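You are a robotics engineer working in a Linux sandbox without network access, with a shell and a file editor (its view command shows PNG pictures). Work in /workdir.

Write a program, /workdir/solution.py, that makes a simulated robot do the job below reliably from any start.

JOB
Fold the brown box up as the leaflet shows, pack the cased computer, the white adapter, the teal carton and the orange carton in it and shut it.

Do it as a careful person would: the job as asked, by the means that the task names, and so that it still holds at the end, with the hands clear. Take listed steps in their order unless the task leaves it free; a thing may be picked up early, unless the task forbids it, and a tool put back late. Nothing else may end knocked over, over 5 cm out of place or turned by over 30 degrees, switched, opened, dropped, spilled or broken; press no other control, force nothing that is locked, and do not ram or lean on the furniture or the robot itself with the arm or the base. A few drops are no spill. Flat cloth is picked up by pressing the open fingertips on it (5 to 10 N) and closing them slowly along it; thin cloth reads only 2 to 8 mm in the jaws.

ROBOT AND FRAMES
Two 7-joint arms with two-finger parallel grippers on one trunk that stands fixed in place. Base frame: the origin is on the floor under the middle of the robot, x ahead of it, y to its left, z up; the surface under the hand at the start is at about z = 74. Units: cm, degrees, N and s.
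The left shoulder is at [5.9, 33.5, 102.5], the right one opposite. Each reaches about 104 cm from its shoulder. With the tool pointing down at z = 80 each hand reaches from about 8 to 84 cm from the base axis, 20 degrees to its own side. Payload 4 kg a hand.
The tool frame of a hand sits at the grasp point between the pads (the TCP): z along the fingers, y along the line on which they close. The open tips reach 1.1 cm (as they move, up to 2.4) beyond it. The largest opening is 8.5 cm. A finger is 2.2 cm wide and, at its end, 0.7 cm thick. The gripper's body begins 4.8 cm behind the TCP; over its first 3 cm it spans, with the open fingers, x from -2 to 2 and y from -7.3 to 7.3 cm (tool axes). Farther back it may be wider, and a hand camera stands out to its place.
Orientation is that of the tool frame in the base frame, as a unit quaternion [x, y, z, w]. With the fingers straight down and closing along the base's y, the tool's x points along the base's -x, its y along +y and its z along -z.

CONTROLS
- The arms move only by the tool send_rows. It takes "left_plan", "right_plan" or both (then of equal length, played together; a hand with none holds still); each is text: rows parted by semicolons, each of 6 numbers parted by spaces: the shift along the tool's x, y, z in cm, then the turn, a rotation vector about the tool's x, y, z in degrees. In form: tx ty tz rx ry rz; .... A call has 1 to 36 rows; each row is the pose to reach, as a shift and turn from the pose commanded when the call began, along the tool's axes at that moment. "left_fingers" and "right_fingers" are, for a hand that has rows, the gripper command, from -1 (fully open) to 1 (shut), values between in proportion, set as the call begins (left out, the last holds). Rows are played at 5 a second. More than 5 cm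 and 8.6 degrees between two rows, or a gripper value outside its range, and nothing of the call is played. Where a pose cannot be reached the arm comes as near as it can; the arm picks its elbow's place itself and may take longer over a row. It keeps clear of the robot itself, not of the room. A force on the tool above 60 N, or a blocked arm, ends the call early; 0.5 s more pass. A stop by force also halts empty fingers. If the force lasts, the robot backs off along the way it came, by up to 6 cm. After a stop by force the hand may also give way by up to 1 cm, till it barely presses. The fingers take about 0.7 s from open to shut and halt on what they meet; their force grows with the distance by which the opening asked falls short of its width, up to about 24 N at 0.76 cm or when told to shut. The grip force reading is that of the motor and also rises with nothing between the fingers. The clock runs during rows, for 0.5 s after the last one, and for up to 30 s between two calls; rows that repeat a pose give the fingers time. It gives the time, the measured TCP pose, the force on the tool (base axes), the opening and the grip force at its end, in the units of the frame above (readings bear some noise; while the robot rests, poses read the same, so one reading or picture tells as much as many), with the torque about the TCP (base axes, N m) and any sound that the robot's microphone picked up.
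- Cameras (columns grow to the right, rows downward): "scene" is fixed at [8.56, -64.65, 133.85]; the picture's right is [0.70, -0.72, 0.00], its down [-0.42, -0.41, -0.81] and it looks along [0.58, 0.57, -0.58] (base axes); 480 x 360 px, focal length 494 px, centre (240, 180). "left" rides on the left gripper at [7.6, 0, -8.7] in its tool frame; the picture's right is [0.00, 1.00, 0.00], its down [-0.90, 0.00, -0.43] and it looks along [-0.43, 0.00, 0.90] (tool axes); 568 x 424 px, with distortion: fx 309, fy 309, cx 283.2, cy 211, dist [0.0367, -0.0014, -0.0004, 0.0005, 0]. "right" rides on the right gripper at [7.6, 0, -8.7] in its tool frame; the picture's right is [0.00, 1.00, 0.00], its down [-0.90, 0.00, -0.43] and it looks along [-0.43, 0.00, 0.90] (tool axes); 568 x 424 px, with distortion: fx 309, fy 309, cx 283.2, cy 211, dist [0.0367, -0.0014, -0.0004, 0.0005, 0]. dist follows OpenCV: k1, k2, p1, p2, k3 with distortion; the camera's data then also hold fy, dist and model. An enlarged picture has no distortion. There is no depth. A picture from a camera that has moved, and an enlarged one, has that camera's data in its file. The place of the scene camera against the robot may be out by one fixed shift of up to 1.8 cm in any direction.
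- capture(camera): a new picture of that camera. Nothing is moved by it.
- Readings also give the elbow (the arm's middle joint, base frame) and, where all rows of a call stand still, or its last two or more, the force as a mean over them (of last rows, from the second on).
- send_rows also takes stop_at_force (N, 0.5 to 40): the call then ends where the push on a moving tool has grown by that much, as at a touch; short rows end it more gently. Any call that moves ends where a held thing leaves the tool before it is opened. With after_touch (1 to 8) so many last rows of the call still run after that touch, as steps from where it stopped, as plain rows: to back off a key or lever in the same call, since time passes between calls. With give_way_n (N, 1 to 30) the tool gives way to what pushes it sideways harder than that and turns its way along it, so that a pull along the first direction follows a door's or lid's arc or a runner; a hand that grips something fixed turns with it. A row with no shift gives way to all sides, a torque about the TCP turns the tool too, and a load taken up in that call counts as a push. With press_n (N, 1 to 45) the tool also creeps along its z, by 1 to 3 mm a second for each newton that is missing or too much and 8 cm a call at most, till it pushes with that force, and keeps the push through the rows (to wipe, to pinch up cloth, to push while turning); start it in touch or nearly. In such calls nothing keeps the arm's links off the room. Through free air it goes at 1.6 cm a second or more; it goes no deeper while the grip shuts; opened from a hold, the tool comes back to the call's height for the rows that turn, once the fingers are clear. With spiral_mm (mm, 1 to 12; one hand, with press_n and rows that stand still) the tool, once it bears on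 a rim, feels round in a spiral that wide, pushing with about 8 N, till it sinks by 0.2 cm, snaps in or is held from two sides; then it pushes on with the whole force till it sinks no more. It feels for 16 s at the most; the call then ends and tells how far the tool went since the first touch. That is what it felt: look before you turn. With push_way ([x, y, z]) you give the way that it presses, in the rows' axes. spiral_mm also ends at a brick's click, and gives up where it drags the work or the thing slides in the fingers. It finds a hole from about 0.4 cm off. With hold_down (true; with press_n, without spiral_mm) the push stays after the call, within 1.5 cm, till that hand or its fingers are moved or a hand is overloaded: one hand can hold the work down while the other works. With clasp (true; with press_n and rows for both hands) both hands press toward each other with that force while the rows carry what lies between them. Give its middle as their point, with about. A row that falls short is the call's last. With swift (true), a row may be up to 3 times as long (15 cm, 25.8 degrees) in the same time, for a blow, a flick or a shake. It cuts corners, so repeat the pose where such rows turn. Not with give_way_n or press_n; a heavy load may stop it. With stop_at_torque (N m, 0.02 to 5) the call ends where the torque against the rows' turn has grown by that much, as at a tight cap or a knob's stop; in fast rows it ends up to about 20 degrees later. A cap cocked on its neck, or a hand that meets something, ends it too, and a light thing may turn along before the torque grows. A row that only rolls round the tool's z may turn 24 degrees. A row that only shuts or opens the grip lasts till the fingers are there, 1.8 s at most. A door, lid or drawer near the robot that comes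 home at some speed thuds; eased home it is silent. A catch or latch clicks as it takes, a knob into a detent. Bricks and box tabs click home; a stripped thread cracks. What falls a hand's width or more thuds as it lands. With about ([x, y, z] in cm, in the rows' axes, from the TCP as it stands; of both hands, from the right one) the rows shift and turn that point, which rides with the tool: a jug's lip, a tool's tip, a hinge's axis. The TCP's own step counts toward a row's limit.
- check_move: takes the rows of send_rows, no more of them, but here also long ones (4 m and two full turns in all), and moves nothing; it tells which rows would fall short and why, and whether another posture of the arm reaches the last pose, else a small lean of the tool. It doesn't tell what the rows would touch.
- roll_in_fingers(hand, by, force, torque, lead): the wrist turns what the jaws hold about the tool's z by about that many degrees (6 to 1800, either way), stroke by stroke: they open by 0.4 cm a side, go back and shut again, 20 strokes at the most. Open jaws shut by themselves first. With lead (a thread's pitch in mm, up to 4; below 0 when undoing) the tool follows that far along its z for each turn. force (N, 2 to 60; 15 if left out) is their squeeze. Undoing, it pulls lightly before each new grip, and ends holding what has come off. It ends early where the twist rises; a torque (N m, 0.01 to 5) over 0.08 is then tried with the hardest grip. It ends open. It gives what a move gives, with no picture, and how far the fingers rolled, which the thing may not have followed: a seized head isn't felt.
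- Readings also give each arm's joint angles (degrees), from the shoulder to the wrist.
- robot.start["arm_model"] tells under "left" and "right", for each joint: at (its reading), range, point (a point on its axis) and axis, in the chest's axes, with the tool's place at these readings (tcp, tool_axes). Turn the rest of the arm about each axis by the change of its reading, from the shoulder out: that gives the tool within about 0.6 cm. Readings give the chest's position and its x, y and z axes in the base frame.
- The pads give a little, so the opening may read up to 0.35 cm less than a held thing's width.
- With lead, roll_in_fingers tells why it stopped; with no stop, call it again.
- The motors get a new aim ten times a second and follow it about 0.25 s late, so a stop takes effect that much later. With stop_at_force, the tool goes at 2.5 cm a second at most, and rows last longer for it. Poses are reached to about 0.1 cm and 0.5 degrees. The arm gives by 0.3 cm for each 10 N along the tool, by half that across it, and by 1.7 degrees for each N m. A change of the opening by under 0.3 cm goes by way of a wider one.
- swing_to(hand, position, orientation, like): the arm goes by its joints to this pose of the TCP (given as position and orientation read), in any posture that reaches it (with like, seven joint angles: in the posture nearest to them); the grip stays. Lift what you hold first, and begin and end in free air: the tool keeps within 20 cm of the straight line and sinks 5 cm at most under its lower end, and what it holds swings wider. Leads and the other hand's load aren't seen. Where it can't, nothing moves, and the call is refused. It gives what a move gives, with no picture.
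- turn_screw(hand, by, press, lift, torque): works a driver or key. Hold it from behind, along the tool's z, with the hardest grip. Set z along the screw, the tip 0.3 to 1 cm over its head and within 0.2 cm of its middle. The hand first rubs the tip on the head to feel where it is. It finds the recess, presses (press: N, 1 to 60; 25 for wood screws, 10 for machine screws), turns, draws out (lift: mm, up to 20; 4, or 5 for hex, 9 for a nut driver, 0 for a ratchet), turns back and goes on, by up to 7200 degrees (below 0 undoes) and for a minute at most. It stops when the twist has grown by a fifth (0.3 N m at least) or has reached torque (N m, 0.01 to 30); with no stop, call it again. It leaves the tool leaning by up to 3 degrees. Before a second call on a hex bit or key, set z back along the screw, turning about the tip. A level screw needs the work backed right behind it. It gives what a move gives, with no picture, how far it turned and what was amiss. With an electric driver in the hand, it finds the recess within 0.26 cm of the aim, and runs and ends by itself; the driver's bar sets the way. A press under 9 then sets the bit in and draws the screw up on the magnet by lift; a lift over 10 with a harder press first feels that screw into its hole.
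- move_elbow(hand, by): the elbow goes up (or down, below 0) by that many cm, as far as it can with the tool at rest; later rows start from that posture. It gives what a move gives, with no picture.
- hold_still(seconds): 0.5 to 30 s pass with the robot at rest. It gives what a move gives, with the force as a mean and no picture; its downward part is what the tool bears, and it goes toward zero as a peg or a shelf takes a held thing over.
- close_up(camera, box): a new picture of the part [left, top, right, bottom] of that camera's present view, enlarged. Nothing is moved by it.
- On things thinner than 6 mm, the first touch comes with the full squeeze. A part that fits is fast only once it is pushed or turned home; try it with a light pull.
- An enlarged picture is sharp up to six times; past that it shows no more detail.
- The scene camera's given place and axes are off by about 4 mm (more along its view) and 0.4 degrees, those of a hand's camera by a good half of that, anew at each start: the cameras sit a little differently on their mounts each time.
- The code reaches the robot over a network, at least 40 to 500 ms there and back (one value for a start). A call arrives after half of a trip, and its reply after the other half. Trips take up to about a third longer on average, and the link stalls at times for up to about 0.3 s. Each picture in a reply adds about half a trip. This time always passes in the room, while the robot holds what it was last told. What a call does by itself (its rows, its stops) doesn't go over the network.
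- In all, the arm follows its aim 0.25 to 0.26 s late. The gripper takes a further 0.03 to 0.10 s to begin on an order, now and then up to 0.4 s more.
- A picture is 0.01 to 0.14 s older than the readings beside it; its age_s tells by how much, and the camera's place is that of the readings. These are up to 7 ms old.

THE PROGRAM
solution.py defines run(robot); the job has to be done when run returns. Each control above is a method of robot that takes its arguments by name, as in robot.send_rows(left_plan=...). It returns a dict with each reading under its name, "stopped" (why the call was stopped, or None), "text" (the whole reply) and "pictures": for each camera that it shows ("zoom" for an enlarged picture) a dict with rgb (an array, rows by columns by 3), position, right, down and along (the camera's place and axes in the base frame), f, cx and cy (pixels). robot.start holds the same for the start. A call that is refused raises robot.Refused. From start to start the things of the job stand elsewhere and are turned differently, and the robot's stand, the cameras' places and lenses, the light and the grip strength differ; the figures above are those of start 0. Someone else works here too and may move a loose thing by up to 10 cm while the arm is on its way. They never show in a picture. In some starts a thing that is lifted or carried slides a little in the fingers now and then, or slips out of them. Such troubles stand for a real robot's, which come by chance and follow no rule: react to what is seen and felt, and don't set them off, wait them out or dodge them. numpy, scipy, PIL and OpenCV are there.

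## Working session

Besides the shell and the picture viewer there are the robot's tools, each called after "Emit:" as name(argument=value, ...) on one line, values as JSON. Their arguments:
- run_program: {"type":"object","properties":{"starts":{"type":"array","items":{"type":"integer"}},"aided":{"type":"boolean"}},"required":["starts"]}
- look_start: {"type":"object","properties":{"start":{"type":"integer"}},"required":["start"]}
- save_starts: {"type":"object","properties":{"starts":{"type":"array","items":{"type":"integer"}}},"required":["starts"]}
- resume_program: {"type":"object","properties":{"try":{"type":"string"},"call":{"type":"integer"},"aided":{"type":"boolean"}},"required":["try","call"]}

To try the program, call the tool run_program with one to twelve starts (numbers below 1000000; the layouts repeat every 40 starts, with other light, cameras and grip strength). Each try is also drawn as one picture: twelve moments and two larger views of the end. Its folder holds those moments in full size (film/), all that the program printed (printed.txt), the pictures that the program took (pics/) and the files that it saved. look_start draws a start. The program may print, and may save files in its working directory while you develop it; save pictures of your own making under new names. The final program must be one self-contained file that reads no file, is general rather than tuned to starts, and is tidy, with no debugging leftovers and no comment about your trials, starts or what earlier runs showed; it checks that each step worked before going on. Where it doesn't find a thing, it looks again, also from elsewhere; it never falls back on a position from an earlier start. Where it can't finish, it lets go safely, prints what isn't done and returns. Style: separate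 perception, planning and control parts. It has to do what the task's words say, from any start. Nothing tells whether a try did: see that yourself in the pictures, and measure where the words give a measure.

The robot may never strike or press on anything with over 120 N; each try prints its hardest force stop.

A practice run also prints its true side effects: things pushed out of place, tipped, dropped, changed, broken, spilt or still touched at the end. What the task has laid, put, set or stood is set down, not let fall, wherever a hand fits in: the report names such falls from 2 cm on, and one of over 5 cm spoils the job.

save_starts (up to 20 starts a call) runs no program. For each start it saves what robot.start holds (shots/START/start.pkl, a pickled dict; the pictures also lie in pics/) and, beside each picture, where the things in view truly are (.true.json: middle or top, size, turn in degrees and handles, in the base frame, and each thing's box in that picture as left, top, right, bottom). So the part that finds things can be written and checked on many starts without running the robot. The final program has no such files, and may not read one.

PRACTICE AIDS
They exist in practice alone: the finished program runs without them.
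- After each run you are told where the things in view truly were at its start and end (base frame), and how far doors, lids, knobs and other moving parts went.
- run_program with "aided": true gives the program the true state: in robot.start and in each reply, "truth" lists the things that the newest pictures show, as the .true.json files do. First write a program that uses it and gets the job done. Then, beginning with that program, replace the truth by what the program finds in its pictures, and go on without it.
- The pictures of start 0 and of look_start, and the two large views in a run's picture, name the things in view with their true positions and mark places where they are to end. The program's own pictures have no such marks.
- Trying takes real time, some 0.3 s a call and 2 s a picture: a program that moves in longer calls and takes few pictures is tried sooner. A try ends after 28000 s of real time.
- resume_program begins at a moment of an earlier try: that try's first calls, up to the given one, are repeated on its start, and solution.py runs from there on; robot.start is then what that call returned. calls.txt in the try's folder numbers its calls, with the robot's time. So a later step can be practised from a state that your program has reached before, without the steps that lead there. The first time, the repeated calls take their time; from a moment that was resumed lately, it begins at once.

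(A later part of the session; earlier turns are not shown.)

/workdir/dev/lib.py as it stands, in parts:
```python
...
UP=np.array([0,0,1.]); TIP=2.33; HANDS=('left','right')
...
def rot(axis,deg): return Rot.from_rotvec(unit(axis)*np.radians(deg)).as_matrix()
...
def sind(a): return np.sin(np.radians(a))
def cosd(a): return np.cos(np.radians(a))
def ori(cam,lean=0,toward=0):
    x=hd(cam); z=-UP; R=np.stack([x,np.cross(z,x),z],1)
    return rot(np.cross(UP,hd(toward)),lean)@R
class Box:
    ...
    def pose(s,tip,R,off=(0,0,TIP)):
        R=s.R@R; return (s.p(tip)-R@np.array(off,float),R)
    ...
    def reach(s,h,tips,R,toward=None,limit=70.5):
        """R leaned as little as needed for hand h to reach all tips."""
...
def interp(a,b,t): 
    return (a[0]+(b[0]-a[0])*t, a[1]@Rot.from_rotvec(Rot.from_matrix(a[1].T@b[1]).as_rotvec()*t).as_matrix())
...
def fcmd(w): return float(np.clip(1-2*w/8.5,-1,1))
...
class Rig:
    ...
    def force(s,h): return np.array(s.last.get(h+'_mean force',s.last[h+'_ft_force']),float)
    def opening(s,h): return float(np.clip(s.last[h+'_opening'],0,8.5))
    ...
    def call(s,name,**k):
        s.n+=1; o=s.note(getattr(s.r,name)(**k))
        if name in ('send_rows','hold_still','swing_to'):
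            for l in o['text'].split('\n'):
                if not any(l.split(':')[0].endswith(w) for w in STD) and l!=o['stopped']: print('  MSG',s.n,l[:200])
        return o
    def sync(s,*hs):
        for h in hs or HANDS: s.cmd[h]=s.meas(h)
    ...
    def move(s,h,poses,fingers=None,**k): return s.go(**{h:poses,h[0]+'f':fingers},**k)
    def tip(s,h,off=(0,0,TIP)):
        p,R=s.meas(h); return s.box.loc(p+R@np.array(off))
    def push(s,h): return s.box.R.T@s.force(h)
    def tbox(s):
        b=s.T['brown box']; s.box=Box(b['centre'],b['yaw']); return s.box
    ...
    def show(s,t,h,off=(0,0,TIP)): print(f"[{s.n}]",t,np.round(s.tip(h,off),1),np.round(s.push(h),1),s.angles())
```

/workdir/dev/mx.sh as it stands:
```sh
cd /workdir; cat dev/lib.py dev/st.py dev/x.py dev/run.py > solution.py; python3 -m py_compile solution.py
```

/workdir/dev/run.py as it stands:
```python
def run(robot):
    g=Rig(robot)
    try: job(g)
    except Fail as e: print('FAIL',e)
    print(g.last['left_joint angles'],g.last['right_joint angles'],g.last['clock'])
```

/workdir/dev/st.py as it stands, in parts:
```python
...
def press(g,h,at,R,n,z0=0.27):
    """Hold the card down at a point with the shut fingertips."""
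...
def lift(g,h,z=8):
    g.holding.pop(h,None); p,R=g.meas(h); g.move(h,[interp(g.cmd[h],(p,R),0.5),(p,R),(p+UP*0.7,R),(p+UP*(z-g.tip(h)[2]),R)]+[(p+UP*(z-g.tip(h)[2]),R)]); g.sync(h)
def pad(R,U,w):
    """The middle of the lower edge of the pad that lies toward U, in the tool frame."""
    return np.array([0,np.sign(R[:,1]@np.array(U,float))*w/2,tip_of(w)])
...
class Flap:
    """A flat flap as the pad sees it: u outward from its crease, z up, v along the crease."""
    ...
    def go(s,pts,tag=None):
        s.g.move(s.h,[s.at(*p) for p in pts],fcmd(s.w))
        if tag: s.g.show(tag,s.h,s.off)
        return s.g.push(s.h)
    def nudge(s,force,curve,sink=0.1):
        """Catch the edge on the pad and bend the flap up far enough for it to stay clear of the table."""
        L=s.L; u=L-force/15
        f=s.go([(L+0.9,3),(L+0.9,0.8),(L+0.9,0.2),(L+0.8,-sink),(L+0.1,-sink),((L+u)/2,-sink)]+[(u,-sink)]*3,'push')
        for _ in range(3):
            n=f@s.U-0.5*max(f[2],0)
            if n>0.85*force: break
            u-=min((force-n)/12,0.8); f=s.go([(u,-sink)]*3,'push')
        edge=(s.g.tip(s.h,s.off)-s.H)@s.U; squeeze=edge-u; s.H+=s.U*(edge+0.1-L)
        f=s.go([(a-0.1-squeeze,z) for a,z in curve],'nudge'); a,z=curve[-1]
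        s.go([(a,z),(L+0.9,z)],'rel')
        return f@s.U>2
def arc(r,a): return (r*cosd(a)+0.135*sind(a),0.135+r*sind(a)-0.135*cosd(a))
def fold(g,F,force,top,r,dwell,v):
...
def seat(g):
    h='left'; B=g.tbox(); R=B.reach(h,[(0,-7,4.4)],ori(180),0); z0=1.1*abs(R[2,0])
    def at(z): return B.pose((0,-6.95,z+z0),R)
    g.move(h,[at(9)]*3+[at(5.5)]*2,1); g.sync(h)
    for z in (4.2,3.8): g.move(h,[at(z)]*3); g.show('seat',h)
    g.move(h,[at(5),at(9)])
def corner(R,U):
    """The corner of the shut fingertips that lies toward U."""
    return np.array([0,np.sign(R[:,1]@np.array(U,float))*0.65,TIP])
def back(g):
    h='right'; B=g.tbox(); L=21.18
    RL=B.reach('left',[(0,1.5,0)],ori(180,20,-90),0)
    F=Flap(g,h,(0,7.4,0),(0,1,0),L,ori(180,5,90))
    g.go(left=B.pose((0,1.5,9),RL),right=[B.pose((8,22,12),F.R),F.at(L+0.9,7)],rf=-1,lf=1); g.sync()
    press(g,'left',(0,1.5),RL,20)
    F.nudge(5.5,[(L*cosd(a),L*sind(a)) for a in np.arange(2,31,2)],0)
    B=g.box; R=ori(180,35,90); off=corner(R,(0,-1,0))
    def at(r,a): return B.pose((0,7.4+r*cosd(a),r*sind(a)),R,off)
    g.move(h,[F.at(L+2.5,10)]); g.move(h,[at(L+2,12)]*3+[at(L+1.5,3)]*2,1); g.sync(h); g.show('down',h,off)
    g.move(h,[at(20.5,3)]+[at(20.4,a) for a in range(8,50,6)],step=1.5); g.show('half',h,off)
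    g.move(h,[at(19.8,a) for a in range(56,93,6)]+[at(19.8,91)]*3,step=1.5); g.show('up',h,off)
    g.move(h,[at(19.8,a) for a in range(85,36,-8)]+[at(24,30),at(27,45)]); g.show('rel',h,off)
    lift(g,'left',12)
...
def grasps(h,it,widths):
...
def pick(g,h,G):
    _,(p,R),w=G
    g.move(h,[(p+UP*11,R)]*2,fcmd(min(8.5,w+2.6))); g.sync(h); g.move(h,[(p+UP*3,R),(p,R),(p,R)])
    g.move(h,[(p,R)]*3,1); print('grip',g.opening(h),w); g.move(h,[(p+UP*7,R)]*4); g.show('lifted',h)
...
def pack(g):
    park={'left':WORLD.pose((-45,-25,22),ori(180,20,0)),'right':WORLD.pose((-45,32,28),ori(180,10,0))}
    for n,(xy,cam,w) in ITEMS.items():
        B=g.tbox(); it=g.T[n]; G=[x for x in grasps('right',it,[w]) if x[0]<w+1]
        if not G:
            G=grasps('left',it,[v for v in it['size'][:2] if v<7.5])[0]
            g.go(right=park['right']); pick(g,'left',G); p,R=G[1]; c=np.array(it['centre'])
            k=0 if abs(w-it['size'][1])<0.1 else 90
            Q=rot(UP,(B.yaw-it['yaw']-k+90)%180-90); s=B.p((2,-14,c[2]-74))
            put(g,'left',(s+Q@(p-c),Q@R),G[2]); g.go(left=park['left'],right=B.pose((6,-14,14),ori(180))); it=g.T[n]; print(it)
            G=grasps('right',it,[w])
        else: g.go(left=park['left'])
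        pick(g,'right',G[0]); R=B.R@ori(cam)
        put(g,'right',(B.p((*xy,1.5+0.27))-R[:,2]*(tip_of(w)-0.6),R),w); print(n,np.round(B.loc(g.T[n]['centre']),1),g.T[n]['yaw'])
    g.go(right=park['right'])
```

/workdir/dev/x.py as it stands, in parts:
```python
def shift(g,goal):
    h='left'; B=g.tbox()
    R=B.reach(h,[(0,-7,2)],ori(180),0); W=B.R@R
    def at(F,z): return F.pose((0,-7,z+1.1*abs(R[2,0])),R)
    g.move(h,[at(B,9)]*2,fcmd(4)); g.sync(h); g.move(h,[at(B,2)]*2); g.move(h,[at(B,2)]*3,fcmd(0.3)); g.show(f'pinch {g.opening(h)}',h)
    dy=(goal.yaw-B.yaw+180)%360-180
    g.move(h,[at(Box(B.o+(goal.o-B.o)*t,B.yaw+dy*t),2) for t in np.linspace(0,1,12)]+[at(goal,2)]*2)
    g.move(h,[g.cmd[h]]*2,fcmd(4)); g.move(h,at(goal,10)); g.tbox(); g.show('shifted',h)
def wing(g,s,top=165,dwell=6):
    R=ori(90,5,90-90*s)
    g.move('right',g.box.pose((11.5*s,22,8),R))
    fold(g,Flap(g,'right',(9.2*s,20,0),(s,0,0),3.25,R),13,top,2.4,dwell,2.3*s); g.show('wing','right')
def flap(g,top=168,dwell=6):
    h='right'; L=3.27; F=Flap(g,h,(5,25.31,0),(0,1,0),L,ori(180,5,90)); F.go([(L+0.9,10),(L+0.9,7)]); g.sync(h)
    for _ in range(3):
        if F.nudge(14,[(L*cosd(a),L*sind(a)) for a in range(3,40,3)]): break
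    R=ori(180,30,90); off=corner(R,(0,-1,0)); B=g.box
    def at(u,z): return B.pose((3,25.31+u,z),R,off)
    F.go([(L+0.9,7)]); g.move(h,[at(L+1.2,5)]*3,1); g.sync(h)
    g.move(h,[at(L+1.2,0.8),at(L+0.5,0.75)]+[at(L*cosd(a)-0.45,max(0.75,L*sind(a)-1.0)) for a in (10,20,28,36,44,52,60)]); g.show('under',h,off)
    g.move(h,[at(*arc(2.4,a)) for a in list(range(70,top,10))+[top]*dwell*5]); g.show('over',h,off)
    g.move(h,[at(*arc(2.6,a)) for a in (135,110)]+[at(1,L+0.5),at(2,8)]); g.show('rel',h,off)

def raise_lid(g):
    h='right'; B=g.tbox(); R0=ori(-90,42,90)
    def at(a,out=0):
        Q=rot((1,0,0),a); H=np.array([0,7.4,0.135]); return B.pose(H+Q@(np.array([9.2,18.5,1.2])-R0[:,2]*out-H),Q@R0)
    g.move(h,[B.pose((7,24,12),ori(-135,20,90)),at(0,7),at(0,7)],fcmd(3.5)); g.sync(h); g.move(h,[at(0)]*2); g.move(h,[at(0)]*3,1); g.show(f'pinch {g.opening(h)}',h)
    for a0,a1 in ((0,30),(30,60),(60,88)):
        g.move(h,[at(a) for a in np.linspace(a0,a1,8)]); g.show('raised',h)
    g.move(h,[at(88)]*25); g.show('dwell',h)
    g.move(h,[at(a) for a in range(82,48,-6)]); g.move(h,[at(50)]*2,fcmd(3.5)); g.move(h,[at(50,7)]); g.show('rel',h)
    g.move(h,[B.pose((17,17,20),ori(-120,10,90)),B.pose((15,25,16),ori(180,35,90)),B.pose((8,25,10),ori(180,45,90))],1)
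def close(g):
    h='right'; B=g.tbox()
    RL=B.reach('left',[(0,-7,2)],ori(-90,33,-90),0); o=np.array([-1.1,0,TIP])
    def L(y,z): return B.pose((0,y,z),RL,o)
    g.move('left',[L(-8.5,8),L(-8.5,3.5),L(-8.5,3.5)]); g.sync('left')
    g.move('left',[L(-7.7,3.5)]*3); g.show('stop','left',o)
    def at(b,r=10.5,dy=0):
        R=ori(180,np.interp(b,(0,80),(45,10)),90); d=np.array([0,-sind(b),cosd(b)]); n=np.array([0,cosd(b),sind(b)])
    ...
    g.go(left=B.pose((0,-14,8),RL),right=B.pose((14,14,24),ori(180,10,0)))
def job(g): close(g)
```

```bash
cd /workdir; cp dev/x.py dev/x_old.py; python3 - <<'E'
s=open('dev/st.py').read()
a=s.index('def back(g)'); b=s.index('ITEMS=')
s=s[:a]+s[b:]
s=s.replace("""        s.go([(a,z),(L+0.9,z)],'rel')
""","""        if let_go: s.go([(a,z),(L+0.9,z)],'rel')
""").replace("def nudge(s,force,curve,sink=0.1):","def nudge(s,force,curve,sink=0.1,let_go=True):")
s=s.replace("""        B=g.tbox(); it=g.T[n]; G=[x for x in grasps('right',it,[w]) if x[0]<w+1]
        if not G:
            G=grasps('left',it,[v for v in it['size'][:2] if v<7.5])[0]
            g.go(right=park['right']); pick(g,'left',G); p,R=G[1]; c=np.array(it['centre'])
""","""        B=g.tbox(); it=g.T[n]; G=[x for x in grasps('right',it,[w]) if x[0]<w+1]
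        if not G:
            g.go(right=park['right'])
            for _ in range(2): it=g.T[n]; G=grasps('left',it,[v for v in it['size'][:2] if v<7.5])[0]; g.move('left',(G[1][0]+UP*14,G[1][1]))
            pick(g,'left',G); p,R=G[1]; c=np.array(it['centre'])
""").replace("""        else: g.go(left=park['left'])
""","""        else:
            g.go(left=park['left'])
            for _ in range(2): G=grasps('right',g.T[n],[w]); g.move('right',(G[0][1][0]+UP*14,G[0][1][1]))
""")
s+='''def shift(g,goal):
    h='left'; B=g.tbox()
    R=B.reach(h,[(0,-7,2)],ori(180),0)
    def at(F,z): return F.pose((0,-7,z+1.1*abs(R[2,0])),R)
    g.move(h,[at(B,9)]*2,fcmd(3)); g.sync(h); g.move(h,[at(B,2.2)]*2); g.move(h,[at(B,2.2)]*3,fcmd(0.3)); g.show(f'pinch {g.opening(h)}',h)
    dy=(goal.yaw-B.yaw+180)%360-180
    g.move(h,[at(Box(B.o+(goal.o-B.o)*t,B.yaw+dy*t),2.2) for t in np.linspace(0,1,12)]+[at(goal,2.2)]*2)
    g.move(h,[g.cmd[h]]*2,fcmd(3)); g.move(h,at(goal,10)); g.tbox(); g.show('shifted',h)
def hold(g,at,n,z0=0.27):
    RL=g.box.reach('left',[(*at,z0)],ori(-90,32,-90)); g.move('left',g.box.pose((*at,10),RL),1); press(g,'left',at,RL,n,z0)
def back(g):
    h='right'; B=g.tbox(); L=21.18; S=17.91
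    F=Flap(g,h,(0,7.4,0),(0,1,0),L,ori(180,5,90))
    g.move(h,[B.pose((8,22,12),F.R),F.at(L+0.9,7),F.at(L+0.9,7)],-1); g.sync(h)
    hold(g,(-3.6,-0.5),18,2.97)
    F.nudge(5.5,[(L*cosd(a),L*sind(a)) for a in np.arange(2,29,2)],0,False)
    B=g.box
    def under(r,a,t,w=8.5):
        R=ori(180,t,90); return B.pose((0,7.4+r*cosd(a),r*sind(a)),R,pad(R,(0,1,0),w))
    g.move(h,[under(*p) for p in ((20.7,30,12),(20.4,32,20),(20.1,34,28),(19.7,35,36),(19.3,36,42))]); g.show('slide',h,F.off)
    def at(r,a,t):
        return B.pose((0,7.4+r*cosd(a),0.135+r*sind(a)),ori(180,t,90))
    r=18.3
    g.move(h,[at(r,46,40)]*2,fcmd(5)); g.move(h,[at(r,46,40)]*3,1); g.show(f'pinch {g.opening(h)}',h)
    for _ in range(5):
        r+=0.15; g.move(h,[at(r,46,44)]*3); g.show(f'taut {r:.2f}',h)
        if -g.push(h)@(0,cosd(46),sind(46))>2: break
    g.move(h,[at(r,a,90-a) for a in range(50,90,4)]+[at(r,88,2)]*6); g.show('up',h)
    def down(a): return B.pose((0,7.4+(S+0.1)*cosd(a),0.135+(S+0.1)*sind(a)+r-S-0.1),ori(180))
    for A in (range(84,59,-4),range(56,29,-4),range(28,0,-3)): g.move(h,[down(a) for a in A]); g.show('down',h)
    lift(g,'left',10); g.show('free','left'); hold(g,(0,15),27)
    g.move(h,[g.cmd[h]]*2,fcmd(5)); lift(g,h,8); g.show('rel',h)
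def wing(g,s,top=174,dwell=6):
    R=ori(90,5,90-90*s)
    g.move('right',g.box.pose((11.5*s,22,8),R),-1)
    fold(g,Flap(g,'right',(9.2*s,19.5,0),(s,0,0),3.25,R),13,top,2.4,dwell,2.8*s); g.show('wing','right')
def raise_lid(g):
    h='right'; B=g.tbox(); R0=ori(-90,42,90)
    def at(a,out=0):
        Q=rot((1,0,0),a); H=np.array([0,7.4,0.135]); return B.pose(H+Q@(np.array([9.2,18.5,1.2])-R0[:,2]*out-H),Q@R0)
    g.move(h,[B.pose((7,26,12),ori(180,20,90)),at(0,7),at(0,7)],fcmd(3.5)); g.sync(h); g.move(h,[at(0)]*2); g.move(h,[at(0)]*3,1); g.show(f'pinch {g.opening(h)}',h)
    lift(g,'left',10); hold(g,(-3.6,-0.5),18,2.97)
    g.move(h,[at(a) for a in np.linspace(0,88,22)]+[at(88)]*25); g.show('raised',h)
    g.move(h,[at(a) for a in range(82,44,-6)]); g.move(h,[at(46)]*2,fcmd(3.5)); g.move(h,[at(46,7)]); g.show('rel',h)
    g.move(h,[B.pose((17,17,20),ori(-120,10,90)),B.pose((15,27,16),ori(180,35,90)),B.pose((8,25,8),ori(180,45,90))],1)
    lift(g,'left',10)
'''
open('dev/st.py','w').write(s)
open('dev/x.py','w').write('''def job(g):
    seat(g); pack(g); print('PACKED',g.n); shift(g,Box((48,-8),180)); print('SHIFTED',g.n); back(g); print('BACK',g.n)
    wing(g,-1); g.move('right',[g.box.pose((x,24,8),ori(90)) for x in (-8,8)]); wing(g,1); print('WINGS',g.n); raise_lid(g)
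''')
E
sh dev/mx.sh
```

```text
(no output)
```

Emit:
resume_program(try="runs/032_start27", call=105, aided=true)

```text
start 27: the program ran to its end; ended at 527 s after 149 calls; force stops 0; side effects: none; picture: runs/041_start27/film.png
truly, at the start (base frame, cm): brown box middle [50.8, -18.1, 74.1], turned 177.0 degrees; cased computer middle [45.3, 10.6, 75.3], turned 16.0 degrees; brown box inside top [50.8, -18.3, 74.3], turned 177.0 degrees; white adapter middle [73.0, 17.8, 75.2], turned 124.0 degrees; teal carton middle [61.2, 8.2, 75.2], turned 102.0 degrees; orange carton middle [51.7, 2.2, 75.1], turned 65.0 degrees; brown box back wall middle [50.3, -27.6, 74.1], turned to -0.0 degrees (shut 90.0, open 0.0); brown box right back ear middle [38.6, -26.9, 74.1], turned to 0.0 degrees (shut 90.0, open 0.0); brown box lid middle [49.8, -36.5, 74.1], turned to 0.0 degrees (shut 90.0, open 0.0); brown box right side middle [39.1, -17.5, 74.1], turned to 0.0 degrees (shut 90.0, open 0.0); brown box right lid wing middle [39.0, -36.2, 74.1], turned to 0.0 degrees (shut 90.0, open 0.0); brown box left back ear middle [62.0, -28.2, 74.1], turned to 0.0 degrees (shut 90.0, open 0.0); brown box left side middle [62.5, -18.8, 74.1], turned to 0.0 degrees (shut 90.0, open 0.0); brown box left lid wing middle [60.5, -37.4, 74.1], turned to 0.0 degrees (shut 90.0, open 0.0); brown box front wall middle [51.4, -8.7, 74.1], turned to -0.0 degrees (shut 90.0, open 0.0); brown box lid flap middle [49.3, -45.0, 74.1], turned to 0.0 degrees (shut 90.0, open 0.0)
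truly, at the end (base frame, cm): brown box middle [48.3, -8.2, 74.1], turned -177.0 degrees; cased computer middle [42.8, 7.8, 75.3], turned 13.0 degrees; brown box inside top [48.3, -8.4, 74.3], turned -177.0 degrees; white adapter middle [43.6, -6.0, 75.5], turned -177.0 degrees; teal carton middle [44.5, -11.9, 75.5], turned 3.0 degrees; orange carton middle [52.5, -11.4, 75.4], turned -177.0 degrees; brown box wall top middle [48.0, -1.1, 78.3], turned to 82.6 degrees (shut 90.0, open 0.0); brown box inner wall middle [48.0, -1.5, 76.3], turned to 96.3 degrees (shut 90.0, open 0.0); brown box lid flap middle [49.2, -28.0, 88.4], turned to 51.9 degrees (shut 90.0, open 0.0); brown box left side middle [58.0, -7.7, 76.2], turned to 88.5 degrees (shut 90.0, open 0.0); brown box front wall middle [48.0, -0.8, 76.2], turned to 89.3 degrees (shut 90.0, open 0.0); brown box right lid wing middle [39.8, -23.0, 83.1], turned to 89.4 degrees (shut 90.0, open 0.0); brown box left back ear middle [56.0, -15.1, 76.2], turned to 84.3 degrees (shut 90.0, open 0.0); brown box lid middle [49.0, -23.5, 81.8], turned to 5.9 degrees (shut 90.0, open 0.0); brown box back wall middle [48.7, -17.2, 75.5], turned to 40.4 degrees (shut 90.0, open 0.0); brown box right side middle [38.6, -8.6, 76.2], turned to 88.5 degrees (shut 90.0, open 0.0)
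truly, parts that move: brown box back wall turns from 90 (shut) to 0 (open) degrees: -0 at the start, -0.1 to 82.9 on the way, 40.4 at the end; brown box right back ear turns from 90 (shut) to 0 (open) degrees: 0 at the start, 0 to 88.8 on the way, 83.7 at the end; brown box lid turns from 90 (shut) to 0 (open) degrees: 0 at the start, 0 to 43.5 on the way, 5.9 at the end; brown box right side turns from 90 (shut) to 0 (open) degrees: 0 at the start, 0 to 90.1 on the way, 88.5 at the end; brown box right lid wing turns from 90 (shut) to 0 (open) degrees: 0 at the start, 0 to 157.2 on the way, 89.4 at the end; brown box left back ear turns from 90 (shut) to 0 (open) degrees: 0 at the start, 0 to 88.8 on the way, 84.3 at the end; brown box left side turns from 90 (shut) to 0 (open) degrees: 0 at the start, 0 to 88.6 on the way, 88.5 at the end; brown box left lid wing turns from 90 (shut) to 0 (open) degrees: 0 at the start, 0 to 161.8 on the way, 95.2 at the end
0.1 22.7 10.5] [-1.2 -0.7 -0.1] BW17 LID18 LF54
[92] down [-0.  25.4  1.5] [ 0.2 -2.8  5.3] BW0 LID-0 LF89 box[48.2, -8.0, 74.1] 180.0 t0
[93] free [-3.6 -0.3 10. ] [-0.5 -0.9  0. ] box[48.1, -8.2, 74.2] -180.0 t0
[95] pre [-0.1 15.   2.1] [ 0.  -0.2 -0. ] box[48.0, -8.2, 74.2] -180.0 t0
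[100] hold [-0.1 14.8  0.9] [ 1.5 -1.2 24.6] box[48.0, -8.2, 74.1] -180.0 t0
[102] rel [-0.2 25.5  7.7] [ 0.3 -0.5 -0.6] LF52
BACK 102
[105] push [-12.3  19.6   0.2] [-12.3   1.5  -0.4] LW4 box[48.0, -8.2, 74.1] 180.0 t0
[106] nudge [-11.   19.4   1.9] [ 0.4 -0.8  0.7] LW6 box[48.0, -8.2, 74.1] 179.0 t0
[107] rel [-13.2  19.4   1.8] [-0.4  0.2 -0.6] 
[108] push [-12.1  19.5   0.2] [-12.2   0.6   0.3] LW10 box[48.0, -8.2, 74.2] 179.0 t0
[109] nudge [-11.3  19.5   2. ] [-7.3  0.1 -0.4] LW44 box[48.0, -8.2, 74.1] 179.0 t0
[110] rel [-13.1  19.5   1.8] [-0.9  0.2 -0.2] LW18
[111] under [-10.5  19.4   2.1] [-6.9 -0.1  2.2] LW62
[112] over [-6.7 22.1  0.9] [-0.  -1.5  5.1] LW160 box[48.2, -8.4, 74.2] 178.0 t0
[113] dwell [-6.7 22.1  0.8] [-0.7 -1.4  4.2] LW162
[114] rel [-10.3  22.1   8. ] [ 0.2 -1.   0.4] LW95
[114] wing [-6.5 21.7  7.2] [ 0.2 -1.   0.4] 
[118] push [12.3 19.5 -0. ] [6.6 0.3 1.2] 
[119] push [11.9 19.6 -0. ] [10.9 -0.2  3.5] box[48.3, -8.3, 74.2] 179.0 t0
[120] push [11.6 19.6  0. ] [13.   0.5  3.1] box[48.5, -8.2, 74.1] 180.0 t0
[121] nudge [10.2 19.4  1.9] [ 0.  -0.7 -0.1] 
[122] rel [12.6 19.3  2. ] [-0.6 -0.9  0.4] 
[123] push [11.5 19.4  0. ] [ 6.5 -1.1  2.4] box[48.5, -8.2, 74.1] -180.0 t0
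[124] push [11.3 19.5 -0. ] [13.1  0.   4.7] box[48.5, -8.2, 74.1] -179.0 t0
[125] push [11.3 19.5 -0. ] [15.7  0.3  5.9] 
[126] nudge [10.4 19.6  1.8] [11.1  1.1  0.7] RW33 box[48.5, -8.1, 74.1] -178.0 t0
[127] rel [12.3 19.5  1.9] [0.5 0.  0.1] RW11
[128] under [10.  19.4  1.9] [11.4 -1.3  2.8] RW46
[129] over [ 5.8 22.2  0.8] [1.8 0.3 5.9] RW156 box[48.2, -8.2, 74.2] -177.0 t0
[130] dwell [ 5.8 22.2  0.8] [1.3 0.5 4.9] 
[131] rel [ 9.7 22.1  8.2] [0.3 0.4 0.8] RW93 box[48.2, -8.2, 74.1] -177.0 t0
[131] wing [ 7.3 21.8  7.4] [0.3 0.4 0.8] 
WINGS 131
[134] pinch 0.29 [ 9.3 18.5  1.1] [0.1 0.  0.3] RW90
[137] pre [-3.6 -0.5  5. ] [-0.   0.3  0. ] 
[142] hold [-3.6 -0.5  0.9] [ 2.  -2.3 11.3] 
[144] raised [ 9.3  6.8 11.3] [ 2.   3.8 -0.4] RBE89 LBE89 BW83 LID6 box[48.2, -8.1, 74.1] -178.0 t0
[147] rel [ 9.2 13.9 15.8] [0.3 0.4 0.1] LBE84 BW40 box[48.3, -8.2, 74.1] -177.0 t0
[18.5, 42.2, -12.9, 93.0, -35.8, 33.4, -91.4] [-71.3, 67.2, -67.5, 106.7, 20.8, 55.2, 4.5] 526.5
```

```bash
cd /workdir; head -75 runs/041_start27/printed.txt | cut -c1-170
```

```text
  MSG 2 heard: click, click
[2] seat [-0.  -6.9  4.5] [1.3 0.4 3.4] RS89 LS89 RFE90 RBE79 LBE84 FW89 WT83 IW96 box[45.8, -23.7, 74.2] 179.0 t0
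[3] seat [ 0.  -6.9  4.5] [ 1.  -0.8  6.8] 
  STOP 10 stopped in row 1 (right hand): the held thing left the tool; the commanded pose is now the measured one
grip 2.84 5.4
[12] lifted [  1.  -34.2   7.4] [0.3 0.2 0.4] 
[15] put [-3.7 -1.8  0.4] [0.8 0.1 0.2] box[45.8, -23.7, 74.1] 179.0 t0
cased computer [  3.5 -31.4   1.3] 13.0
grip 3.99 4.0
[24] lifted [-26.4 -41.7   7.7] [-0.1 -0.  -0.6] box[45.8, -23.6, 74.2] 179.0 t0
[27] put [  1.8 -14.    0.6] [ 0.6  0.4 -0.1] 
{'name': 'white adapter', 'centre': [44.1, -9.6, 75.2], 'size': [6.2, 4.0, 2.5], 'yaw': 179.0, 'tilt': 0, 'foot_top_z': [74.0, 76.5]}
grip 4.01 4.0
[34] lifted [  2.1 -14.1   7.7] [-0.1  0.2 -0.4] 
[37] put [ 4.8 -2.3  1.2] [ 0.4 -0.3  0.9] box[45.8, -23.6, 74.1] 179.0 t0
white adapter [ 4.6 -2.3  1.5] 179.0
grip 3.79 3.8
[46] lifted [-14.8 -32.2   7.7] [-0.  -0.2  0.2] 
[49] put [4.  3.5 1. ] [ 0.2 -0.2  1.5] 
teal carton [4.  3.6 1.5] -1.0
grip 4.6 4.6
[58] lifted [ -5.7 -25.7   7.6] [ 0.2  0.1 -0.1] 
[61] put [-4.   3.3  1. ] [-0.   0.5 -0.6] 
orange carton [-4.   3.4  1.4] 179.0
PACKED 64
[67] pinch 0.96 [-0.1 -6.9  2.2] [-0.4 -0.1  0.4] box[45.8, -23.8, 74.1] 179.0 t0
[70] shifted [-0.  -7.2  9.9] [-0.4  0.7 -0.2] box[48.1, -7.9, 74.1] -180.0 t0
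SHIFTED 70
[73] pre [-3.7 -0.7  4.8] [ 0.2  0.3 -0.1] 
[78] hold [-3.6 -0.4  0.9] [ 1.6 -2.4 12.6] 
[79] push [ 0.  28.5 -0. ] [-0.1  2.8  4.8] 
[80] push [ 0.  28.5 -0. ] [-1.   9.8  4.6] 
[81] nudge [ 0.2 25.8  9.7] [0.  5.8 2.7] BW13 LID17 LF3 box[48.1, -7.7, 74.1] 180.0 t0
[82] slide [ 0.  23.6 11.3] [2.2 8.2 6.4] BW0 LID44
[84] pinch 0.32 [ 0.1 20.4 13. ] [-0.   1.1 -0.1] BW12 LID40 LF-2
[85] taut 18.45 [ 0.1 20.4 13.1] [-0.9  0.5  0.3] BW14 LID38 LF-6
[86] taut 18.60 [ 0.  20.5 13.2] [ 0.1 -0.6 -0.4] BW17 LID36 box[48.2, -7.8, 74.1] 180.0 t0
[87] taut 18.75 [ 0.1 20.5 13.2] [-0.3 -1.1 -1.3] LID34 box[48.1, -7.8, 74.1] 180.0 t0
[88] taut 18.90 [ 0.1 20.7 13.3] [-0.5 -2.4 -4.7] BW20 LID31 box[48.1, -7.9, 74.2] 180.0 t0
[89] up [-0.   8.3 18.9] [-1.3  1.1 -2.4] LBE87 BW64 box[48.2, -7.9, 74.1] 180.0 t0
[90] down [ 0.  16.5 16.5] [-3.1 -1.  -0.6] LBE84 BW38 LID28 LF24 box[48.1, -7.9, 74.1] 180.0 t0
[91] down [ 0.1 22.7 10.5] [-1.2 -0.7 -0.1] BW17 LID18 LF54
[92] down [-0.  25.4  1.5] [ 0.2 -2.8  5.3] BW0 LID-0 LF89 box[48.2, -8.0, 74.1] 180.0 t0
[93] free [-3.6 -0.3 10. ] [-0.5 -0.9  0. ] box[48.1, -8.2, 74.2] -180.0 t0
[95] pre [-0.1 15.   2.1] [ 0.  -0.2 -0. ] box[48.0, -8.2, 74.2] -180.0 t0
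[100] hold [-0.1 14.8  0.9] [ 1.5 -1.2 24.6] box[48.0, -8.2, 74.1] -180.0 t0
[102] rel [-0.2 25.5  7.7] [ 0.3 -0.5 -0.6] LF52
BACK 102
[105] push [-12.3  19.6   0.2] [-12.3   1.5  -0.4] LW4 box[48.0, -8.2, 74.1] 180.0 t0
[106] nudge [-11.   19.4   1.9] [ 0.4 -0.8  0.7] LW6 box[48.0, -8.2, 74.1] 179.0 t0
[107] rel [-13.2  19.4   1.8] [-0.4  0.2 -0.6] 
[108] push [-12.1  19.5   0.2] [-12.2   0.6   0.3] LW10 box[48.0, -8.2, 74.2] 179.0 t0
[109] nudge [-11.3  19.5   2. ] [-7.3  0.1 -0.4] LW44 box[48.0, -8.2, 74.1] 179.0 t0
[110] rel [-13.1  19.5   1.8] [-0.9  0.2 -0.2] LW18
[111] under [-10.5  19.4   2.1] [-6.9 -0.1  2.2] LW62
[112] over [-6.7 22.1  0.9] [-0.  -1.5  5.1] LW160 box[48.2, -8.4, 74.2] 178.0 t0
[113] dwell [-6.7 22.1  0.8] [-0.7 -1.4  4.2] LW162
[114] rel [-10.3  22.1   8. ] [ 0.2 -1.   0.4] LW95
[114] wing [-6.5 21.7  7.2] [ 0.2 -1.   0.4] 
[118] push [12.3 19.5 -0. ] [6.6 0.3 1.2] 
[119] push [11.9 19.6 -0. ] [10.9 -0.2  3.5] box[48.3, -8.3, 74.2] 179.0 t0
[120] push [11.6 19.6  0. ] [13.   0.5  3.1] box[48.5, -8.2, 74.1] 180.0 t0
[121] nudge [10.2 19.4  1.9] [ 0.  -0.7 -0.1] 
[122] rel [12.6 19.3  2. ] [-0.6 -0.9  0.4] 
[123] push [11.5 19.4  0. ] [ 6.5 -1.1  2.4] box[48.5, -8.2, 74.1] -180.0 t0
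[124] push [11.3 19.5 -0. ] [13.1  0.   4.7] box[48.5, -8.2, 74.1] -179.0 t0
[125] push [11.3 19.5 -0. ] [15.7  0.3  5.9] 
[126] nudge [10.4 19.6  1.8] [11.1  1.1  0.7] RW33 box[48.5, -8.1, 74.1] -178.0 t0
[127] rel [12.3 19.5  1.9] [0.5 0.  0.1] RW11
[128] under [10.  19.4  1.9] [11.4 -1.3  2.8] RW46
[129] over [ 5.8 22.2  0.8] [1.8 0.3 5.9] RW156 box[48.2, -8.2, 74.2] -177.0 t0
[130] dwell [ 5.8 22.2  0.8] [1.3 0.5 4.9] 
[131] rel [ 9.7 22.1  8.2] [0.3 0.4 0.8] RW93 box[48.2, -8.2, 74.1] -177.0 t0
[131] wing [ 7.3 21.8  7.4] [0.3 0.4 0.8] 
WINGS 131
```

View /workdir/runs/041_start27/film.png

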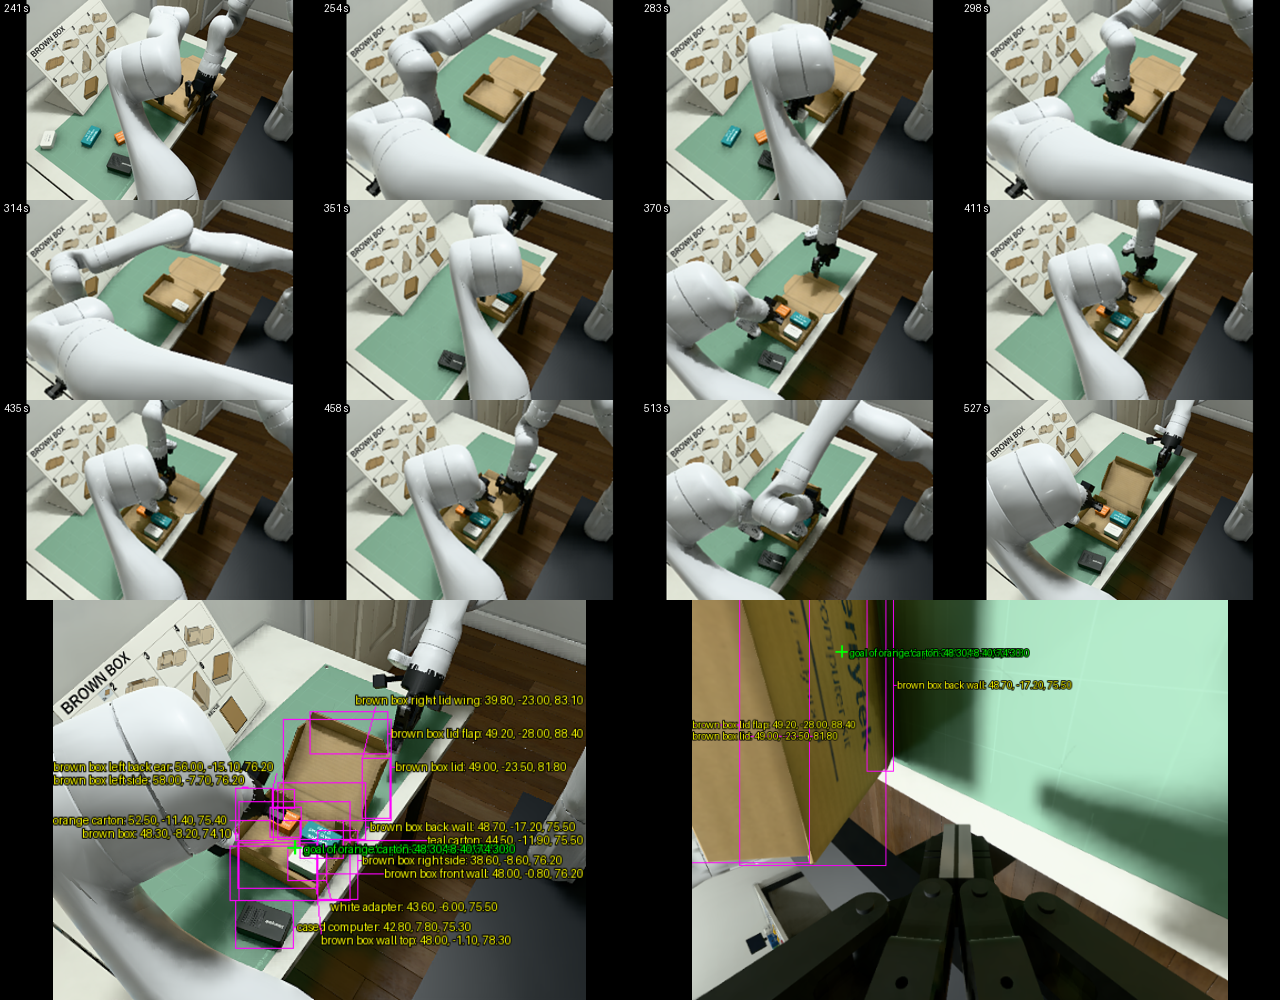

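```bash
cd /workdir; cat >> dev/st.py <<'E'
def close(g):
    h='right'; B=g.tbox(); H=np.array([0,7.4,4.11])
    RL=B.reach('left',[(0,-7,2)],ori(180,25,-90),0); o=corner(RL,(0,1,0))
    def L(y,z): return B.pose((0,y,z),RL,o)
    def flap(phi,th,dy=0,s=2.2,off=0):
        d=th-phi; return L(7.4-13.8*cosd(phi)-s*cosd(d)-(0.135+off)*sind(d)+dy,4.11+13.8*sind(phi)-s*sind(d)+(0.135+off)*cosd(d))
    RS=B.reach('left',[(0,-7,2)],ori(180,45,-90),0)
    g.move('left',[B.pose((0,-9,9),RS,o)]+[B.pose((0,-9,3.3),RS,o)]*2); g.sync('left')
    g.move('left',[B.pose((0,-7.8,3.3),RS,o)]*2); g.show('stop','left',o)
    def at(b,r=8):
        R=ori(180,np.interp(b,(0,65),(45,35)),90); d=np.array([0,-sind(b),cosd(b)]); n=np.array([0,cosd(b),sind(b)])
        return B.pose(H+d*r+n*0.15,R,corner(R,(0,-1,0)))
    g.move(h,[at(-65,12)]*2); g.sync(h)
    g.move(h,[at(-45,9),at(-30),at(0),at(30),at(45),at(55),at(62),at(66),at(66)],step=1.5); g.show('lid',h)
    g.move('left',[B.pose((0,-11,4),RS,o),L(-11,10),flap(24,52,off=1.5),flap(24,52,off=1.5)]); g.sync('left')
    g.move('left',[flap(24,52),flap(22,60),flap(22,60)],step=0.5); g.show('touch','left',o)
    R=ori(180,40,90); q=corner(R,(0,-1,0))
    g.move(h,[B.pose(p,R,q) for p in ((0,2,9),(0,8,7),(0,9,3.2),(0,8.2,3),(0,7.55,3),(0,7.55,3))],step=1.5); g.show('backstop',h,q)
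    for p in ((21,75,0.3),(20,90,0.55),(18,103,0.8),(15,106,0.9),(12,104,0.9)):
        g.move('left',flap(*p),step=0.4); g.show(f'tuck {p}','left',o); print('    ',np.round(g.tip(h,q),1),np.round(g.push(h),1))
    g.move('left',[L(-6.5,5.1),L(-7.5,5.3),L(-8,7)],step=0.6); g.show('off','left',o)
    g.move('left',[L(-7,9),L(-4.5,8)]); g.move('left',[L(-4.5,z) for z in (6.5,6,5.5,5.1,4.8)],step=0.5); g.show('down','left',o)
    for z in (4.5,4.2):
        g.move('left',[L(-4.5,z)]*3); g.show('press','left',o)
    g.move('left',[g.cmd['left']]*25); g.move('left',L(-4.5,7),step=0.5); g.show('rel','left',o)
    g.move(h,[B.pose((0,9,3),R,q),B.pose((0,12,8),R,q)],step=1); g.show('rel',h,q)
    g.go(left=B.pose((0,-16,14),RL),right=B.pose((14,8,22),ori(180,10,0))); g.show('end',h)
    g.call('hold_still',seconds=20); g.call('capture',camera='right'); g.show('later',h)
E
echo "def job(g): close(g)" > dev/x.py; sh dev/mx.sh; tail -1 runs/041_start27/calls.txt
```

```text
254 526.5 s send_rows
```

Emit:
resume_program(try="runs/041_start27", call=254, aided=true)

```text
start 27: the program ran to its end; ended at 590 s after 23 calls; force stops 0; side effects: none; picture: runs/042_start27/film.png
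truly, at the start (base frame, cm): brown box middle [50.8, -18.1, 74.1], turned 177.0 degrees; cased computer middle [45.3, 10.6, 75.3], turned 16.0 degrees; brown box inside top [50.8, -18.3, 74.3], turned 177.0 degrees; white adapter middle [73.0, 17.8, 75.2], turned 124.0 degrees; teal carton middle [61.2, 8.2, 75.2], turned 102.0 degrees; orange carton middle [51.7, 2.2, 75.1], turned 65.0 degrees; brown box back wall middle [50.3, -27.6, 74.1], turned to -0.0 degrees (shut 90.0, open 0.0); brown box right back ear middle [38.6, -26.9, 74.1], turned to 0.0 degrees (shut 90.0, open 0.0); brown box lid middle [49.8, -36.5, 74.1], turned to 0.0 degrees (shut 90.0, open 0.0); brown box right side middle [39.1, -17.5, 74.1], turned to 0.0 degrees (shut 90.0, open 0.0); brown box right lid wing middle [39.0, -36.2, 74.1], turned to 0.0 degrees (shut 90.0, open 0.0); brown box left back ear middle [62.0, -28.2, 74.1], turned to 0.0 degrees (shut 90.0, open 0.0); brown box left side middle [62.5, -18.8, 74.1], turned to 0.0 degrees (shut 90.0, open 0.0); brown box left lid wing middle [60.5, -37.4, 74.1], turned to 0.0 degrees (shut 90.0, open 0.0); brown box front wall middle [51.4, -8.7, 74.1], turned to -0.0 degrees (shut 90.0, open 0.0); brown box lid flap middle [49.3, -45.0, 74.1], turned to 0.0 degrees (shut 90.0, open 0.0)
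truly, at the end (base frame, cm): brown box middle [48.2, -8.0, 74.1], turned -177.0 degrees; cased computer middle [42.8, 7.8, 75.3], turned 13.0 degrees; brown box inside top [48.2, -8.2, 74.3], turned -177.0 degrees; orange carton middle [52.3, -11.2, 75.4], turned -177.0 degrees; brown box wall top middle [47.8, -0.9, 78.3], turned to 82.9 degrees (shut 90.0, open 0.0); brown box front wall middle [47.8, -0.6, 76.2], turned to 89.3 degrees (shut 90.0, open 0.0); brown box inner wall middle [47.8, -1.3, 76.3], turned to 96.2 degrees (shut 90.0, open 0.0); brown box lid flap middle [47.8, -1.8, 76.1], turned to 84.1 degrees (shut 90.0, open 0.0); brown box right front ear middle [40.7, -1.3, 76.2], turned to 89.5 degrees (shut 90.0, open 0.0); brown box lid middle [48.2, -8.7, 78.0], turned to 95.1 degrees (shut 90.0, open 0.0); brown box right back ear middle [41.2, -15.5, 76.2], turned to 89.5 degrees (shut 90.0, open 0.0); brown box right lid wing middle [39.0, -9.0, 76.4], turned to 89.4 degrees (shut 90.0, open 0.0); brown box right side middle [38.5, -8.6, 76.2], turned to 89.5 degrees (shut 90.0, open 0.0); brown box left side middle [57.8, -7.5, 76.2], turned to 89.5 degrees (shut 90.0, open 0.0); brown box back wall middle [48.6, -15.5, 76.2], turned to 87.1 degrees (shut 90.0, open 0.0); brown box left back ear middle [55.9, -14.7, 76.2], turned to 89.5 degrees (shut 90.0, open 0.0)
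truly, parts that move: brown box back wall turns from 90 (shut) to 0 (open) degrees: -0 at the start, -0.1 to 90.6 on the way, 87.1 at the end; brown box right back ear turns from 90 (shut) to 0 (open) degrees: 0 at the start, 0 to 90 on the way, 89.5 at the end; brown box lid turns from 90 (shut) to 0 (open) degrees: 0 at the start, 0 to 95.1 on the way, 95.1 at the end; brown box right side turns from 90 (shut) to 0 (open) degrees: 0 at the start, 0 to 90.1 on the way, 89.5 at the end; brown box right lid wing turns from 90 (shut) to 0 (open) degrees: 0 at the start, 0 to 157.2 on the way, 89.4 at the end; brown box left back ear turns from 90 (shut) to 0 (open) degrees: 0 at the start, 0 to 90 on the way, 89.5 at the end; brown box left side turns from 90 (shut) to 0 (open) degrees: 0 at the start, 0 to 89.5 on the way, 89.5 at the end; brown box left lid wing turns from 90 (shut) to 0 (open) degrees: 0 at the start, 0 to 161.8 on the way, 93.7 at the end
[2] stop [ 0.  -7.8  3.2] [-0.4  0.3 -0.4] RS88 LS88 RFE90 RBE84 FW89 WT83 IW96 LID6 RW89 LF52 box[48.3, -8.2, 74.1] -177.0 t0
[4] lid [0.1 0.8 7.2] [0.  0.9 2.2] RBE90 BW91 LID66 LW95 box[48.2, -7.8, 74.1] -177.0 t0
[6] touch [ 0.  -7.4  8.2] [ 0.4 -0.7  0.8] LID70 LF56
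[7] backstop [0.2 7.6 3. ] [-0.6 -0.3 -0.3] LBE90
[8] tuck (21, 75, 0.3) [ 0.  -6.8  7.5] [-1.2 -2.2  2.4] BW85 LID77 LF63 box[48.2, -8.0, 74.1] -177.0 t0
     [0.2 7.7 3. ] [0.9 1.1 0.2]
[9] tuck (20, 90, 0.55) [-0.  -6.1  7. ] [ 1.5 -4.5  1.6] LF83 box[48.2, -8.1, 74.1] -177.0 t0
     [0.2 7.8 3. ] [-0.4  2.7 -1.1]
[10] tuck (18, 103, 0.8) [-0.1 -5.9  6.4] [-0.3 -8.6  3.2] LID79 LF91 box[48.3, -8.4, 74.1] -177.0 t0
     [0.1 8.  3. ] [-0.5  6.1 -0.3]
[11] tuck (15, 106, 0.9) [-0.1 -5.8  5.7] [ 0.4 -9.2  1.6] LID81 LF100 box[48.3, -8.5, 74.1] -177.0 t0
     [0.  8.1 3. ] [ 0.3  7.9 -0.2]
[12] tuck (12, 104, 0.9) [-0.1 -5.8  4.9] [-0.4 -8.9  2.5] LID84
     [0.  8.1 3. ] [-0.1  7.2  0.2]
[13] off [ 0.  -8.1  7. ] [ 0.5 -0.4 -0.4] LF90 box[48.2, -8.0, 74.1] -177.0 t0
[15] down [-0.  -4.6  4.9] [ 0.2 -1.   1.6] BW87 LID93 LW94 LF86
[16] press [-0.  -4.6  4.6] [-0.2 -0.2  2.2] 
[17] press [-0.  -4.6  4.4] [ 0.5 -0.3  3.5] LID95 LF84
[19] rel [-0.  -4.6  7.1] [ 0.3  0.1 -0.4] 
[20] rel [-0.  12.   7.9] [-0.2 -0.2 -0.9] 
[21] end [14.2  8.  21.9] [ 0.2 -0.4  0.3] 
[23] later [14.1  8.  21.9] [-0.1  0.   0. ] 
[-11.9, 33.4, -39.4, 105.3, -3.7, 37.3, -21.1] [-30.6, 6.3, -68.9, 117.9, 14.5, 52.5, -43.0] 589.6
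```

View /workdir/runs/042_start27/film.png

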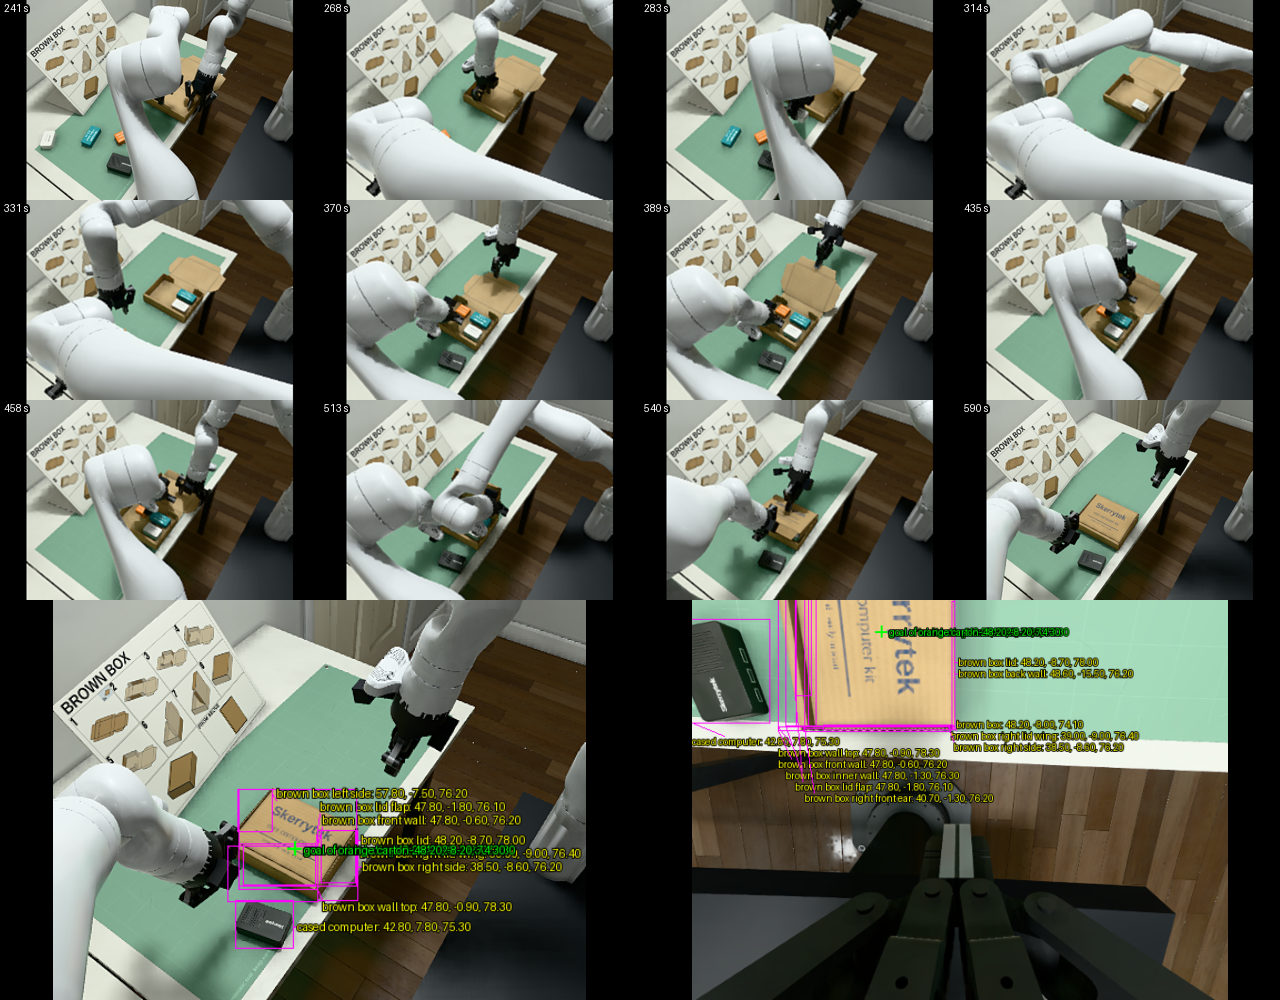

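```bash
cd /workdir; cat > dev/x.py <<'E'
def job(g):
    n='cased computer'; h='right'; print(g.T.get(n)); g.tbox()
    it=dict(centre=[45.3,10.6,75.3],yaw=16,size=[8.4,5.4,2.7]); _,(p,R),w=grasps(h,it,[5.4])[0]
    for z in (11,8,5,3,1.5,0):
        g.move(h,[(p+UP*z,R)]*2,fcmd(8)); print(z,g.T[n]['centre'],g.T[n]['yaw'],n in g.fresh,g.force(h),g.opening(h))
    g.call('capture',camera='right')
    for w in (7,6,1): g.move(h,[(p,R)]*3,fcmd(w)); print(w,g.T[n]['centre'],g.T[n]['yaw'],n in g.fresh,g.force(h),g.opening(h))
E
sh dev/mx.sh
```

```text
(no output)
```

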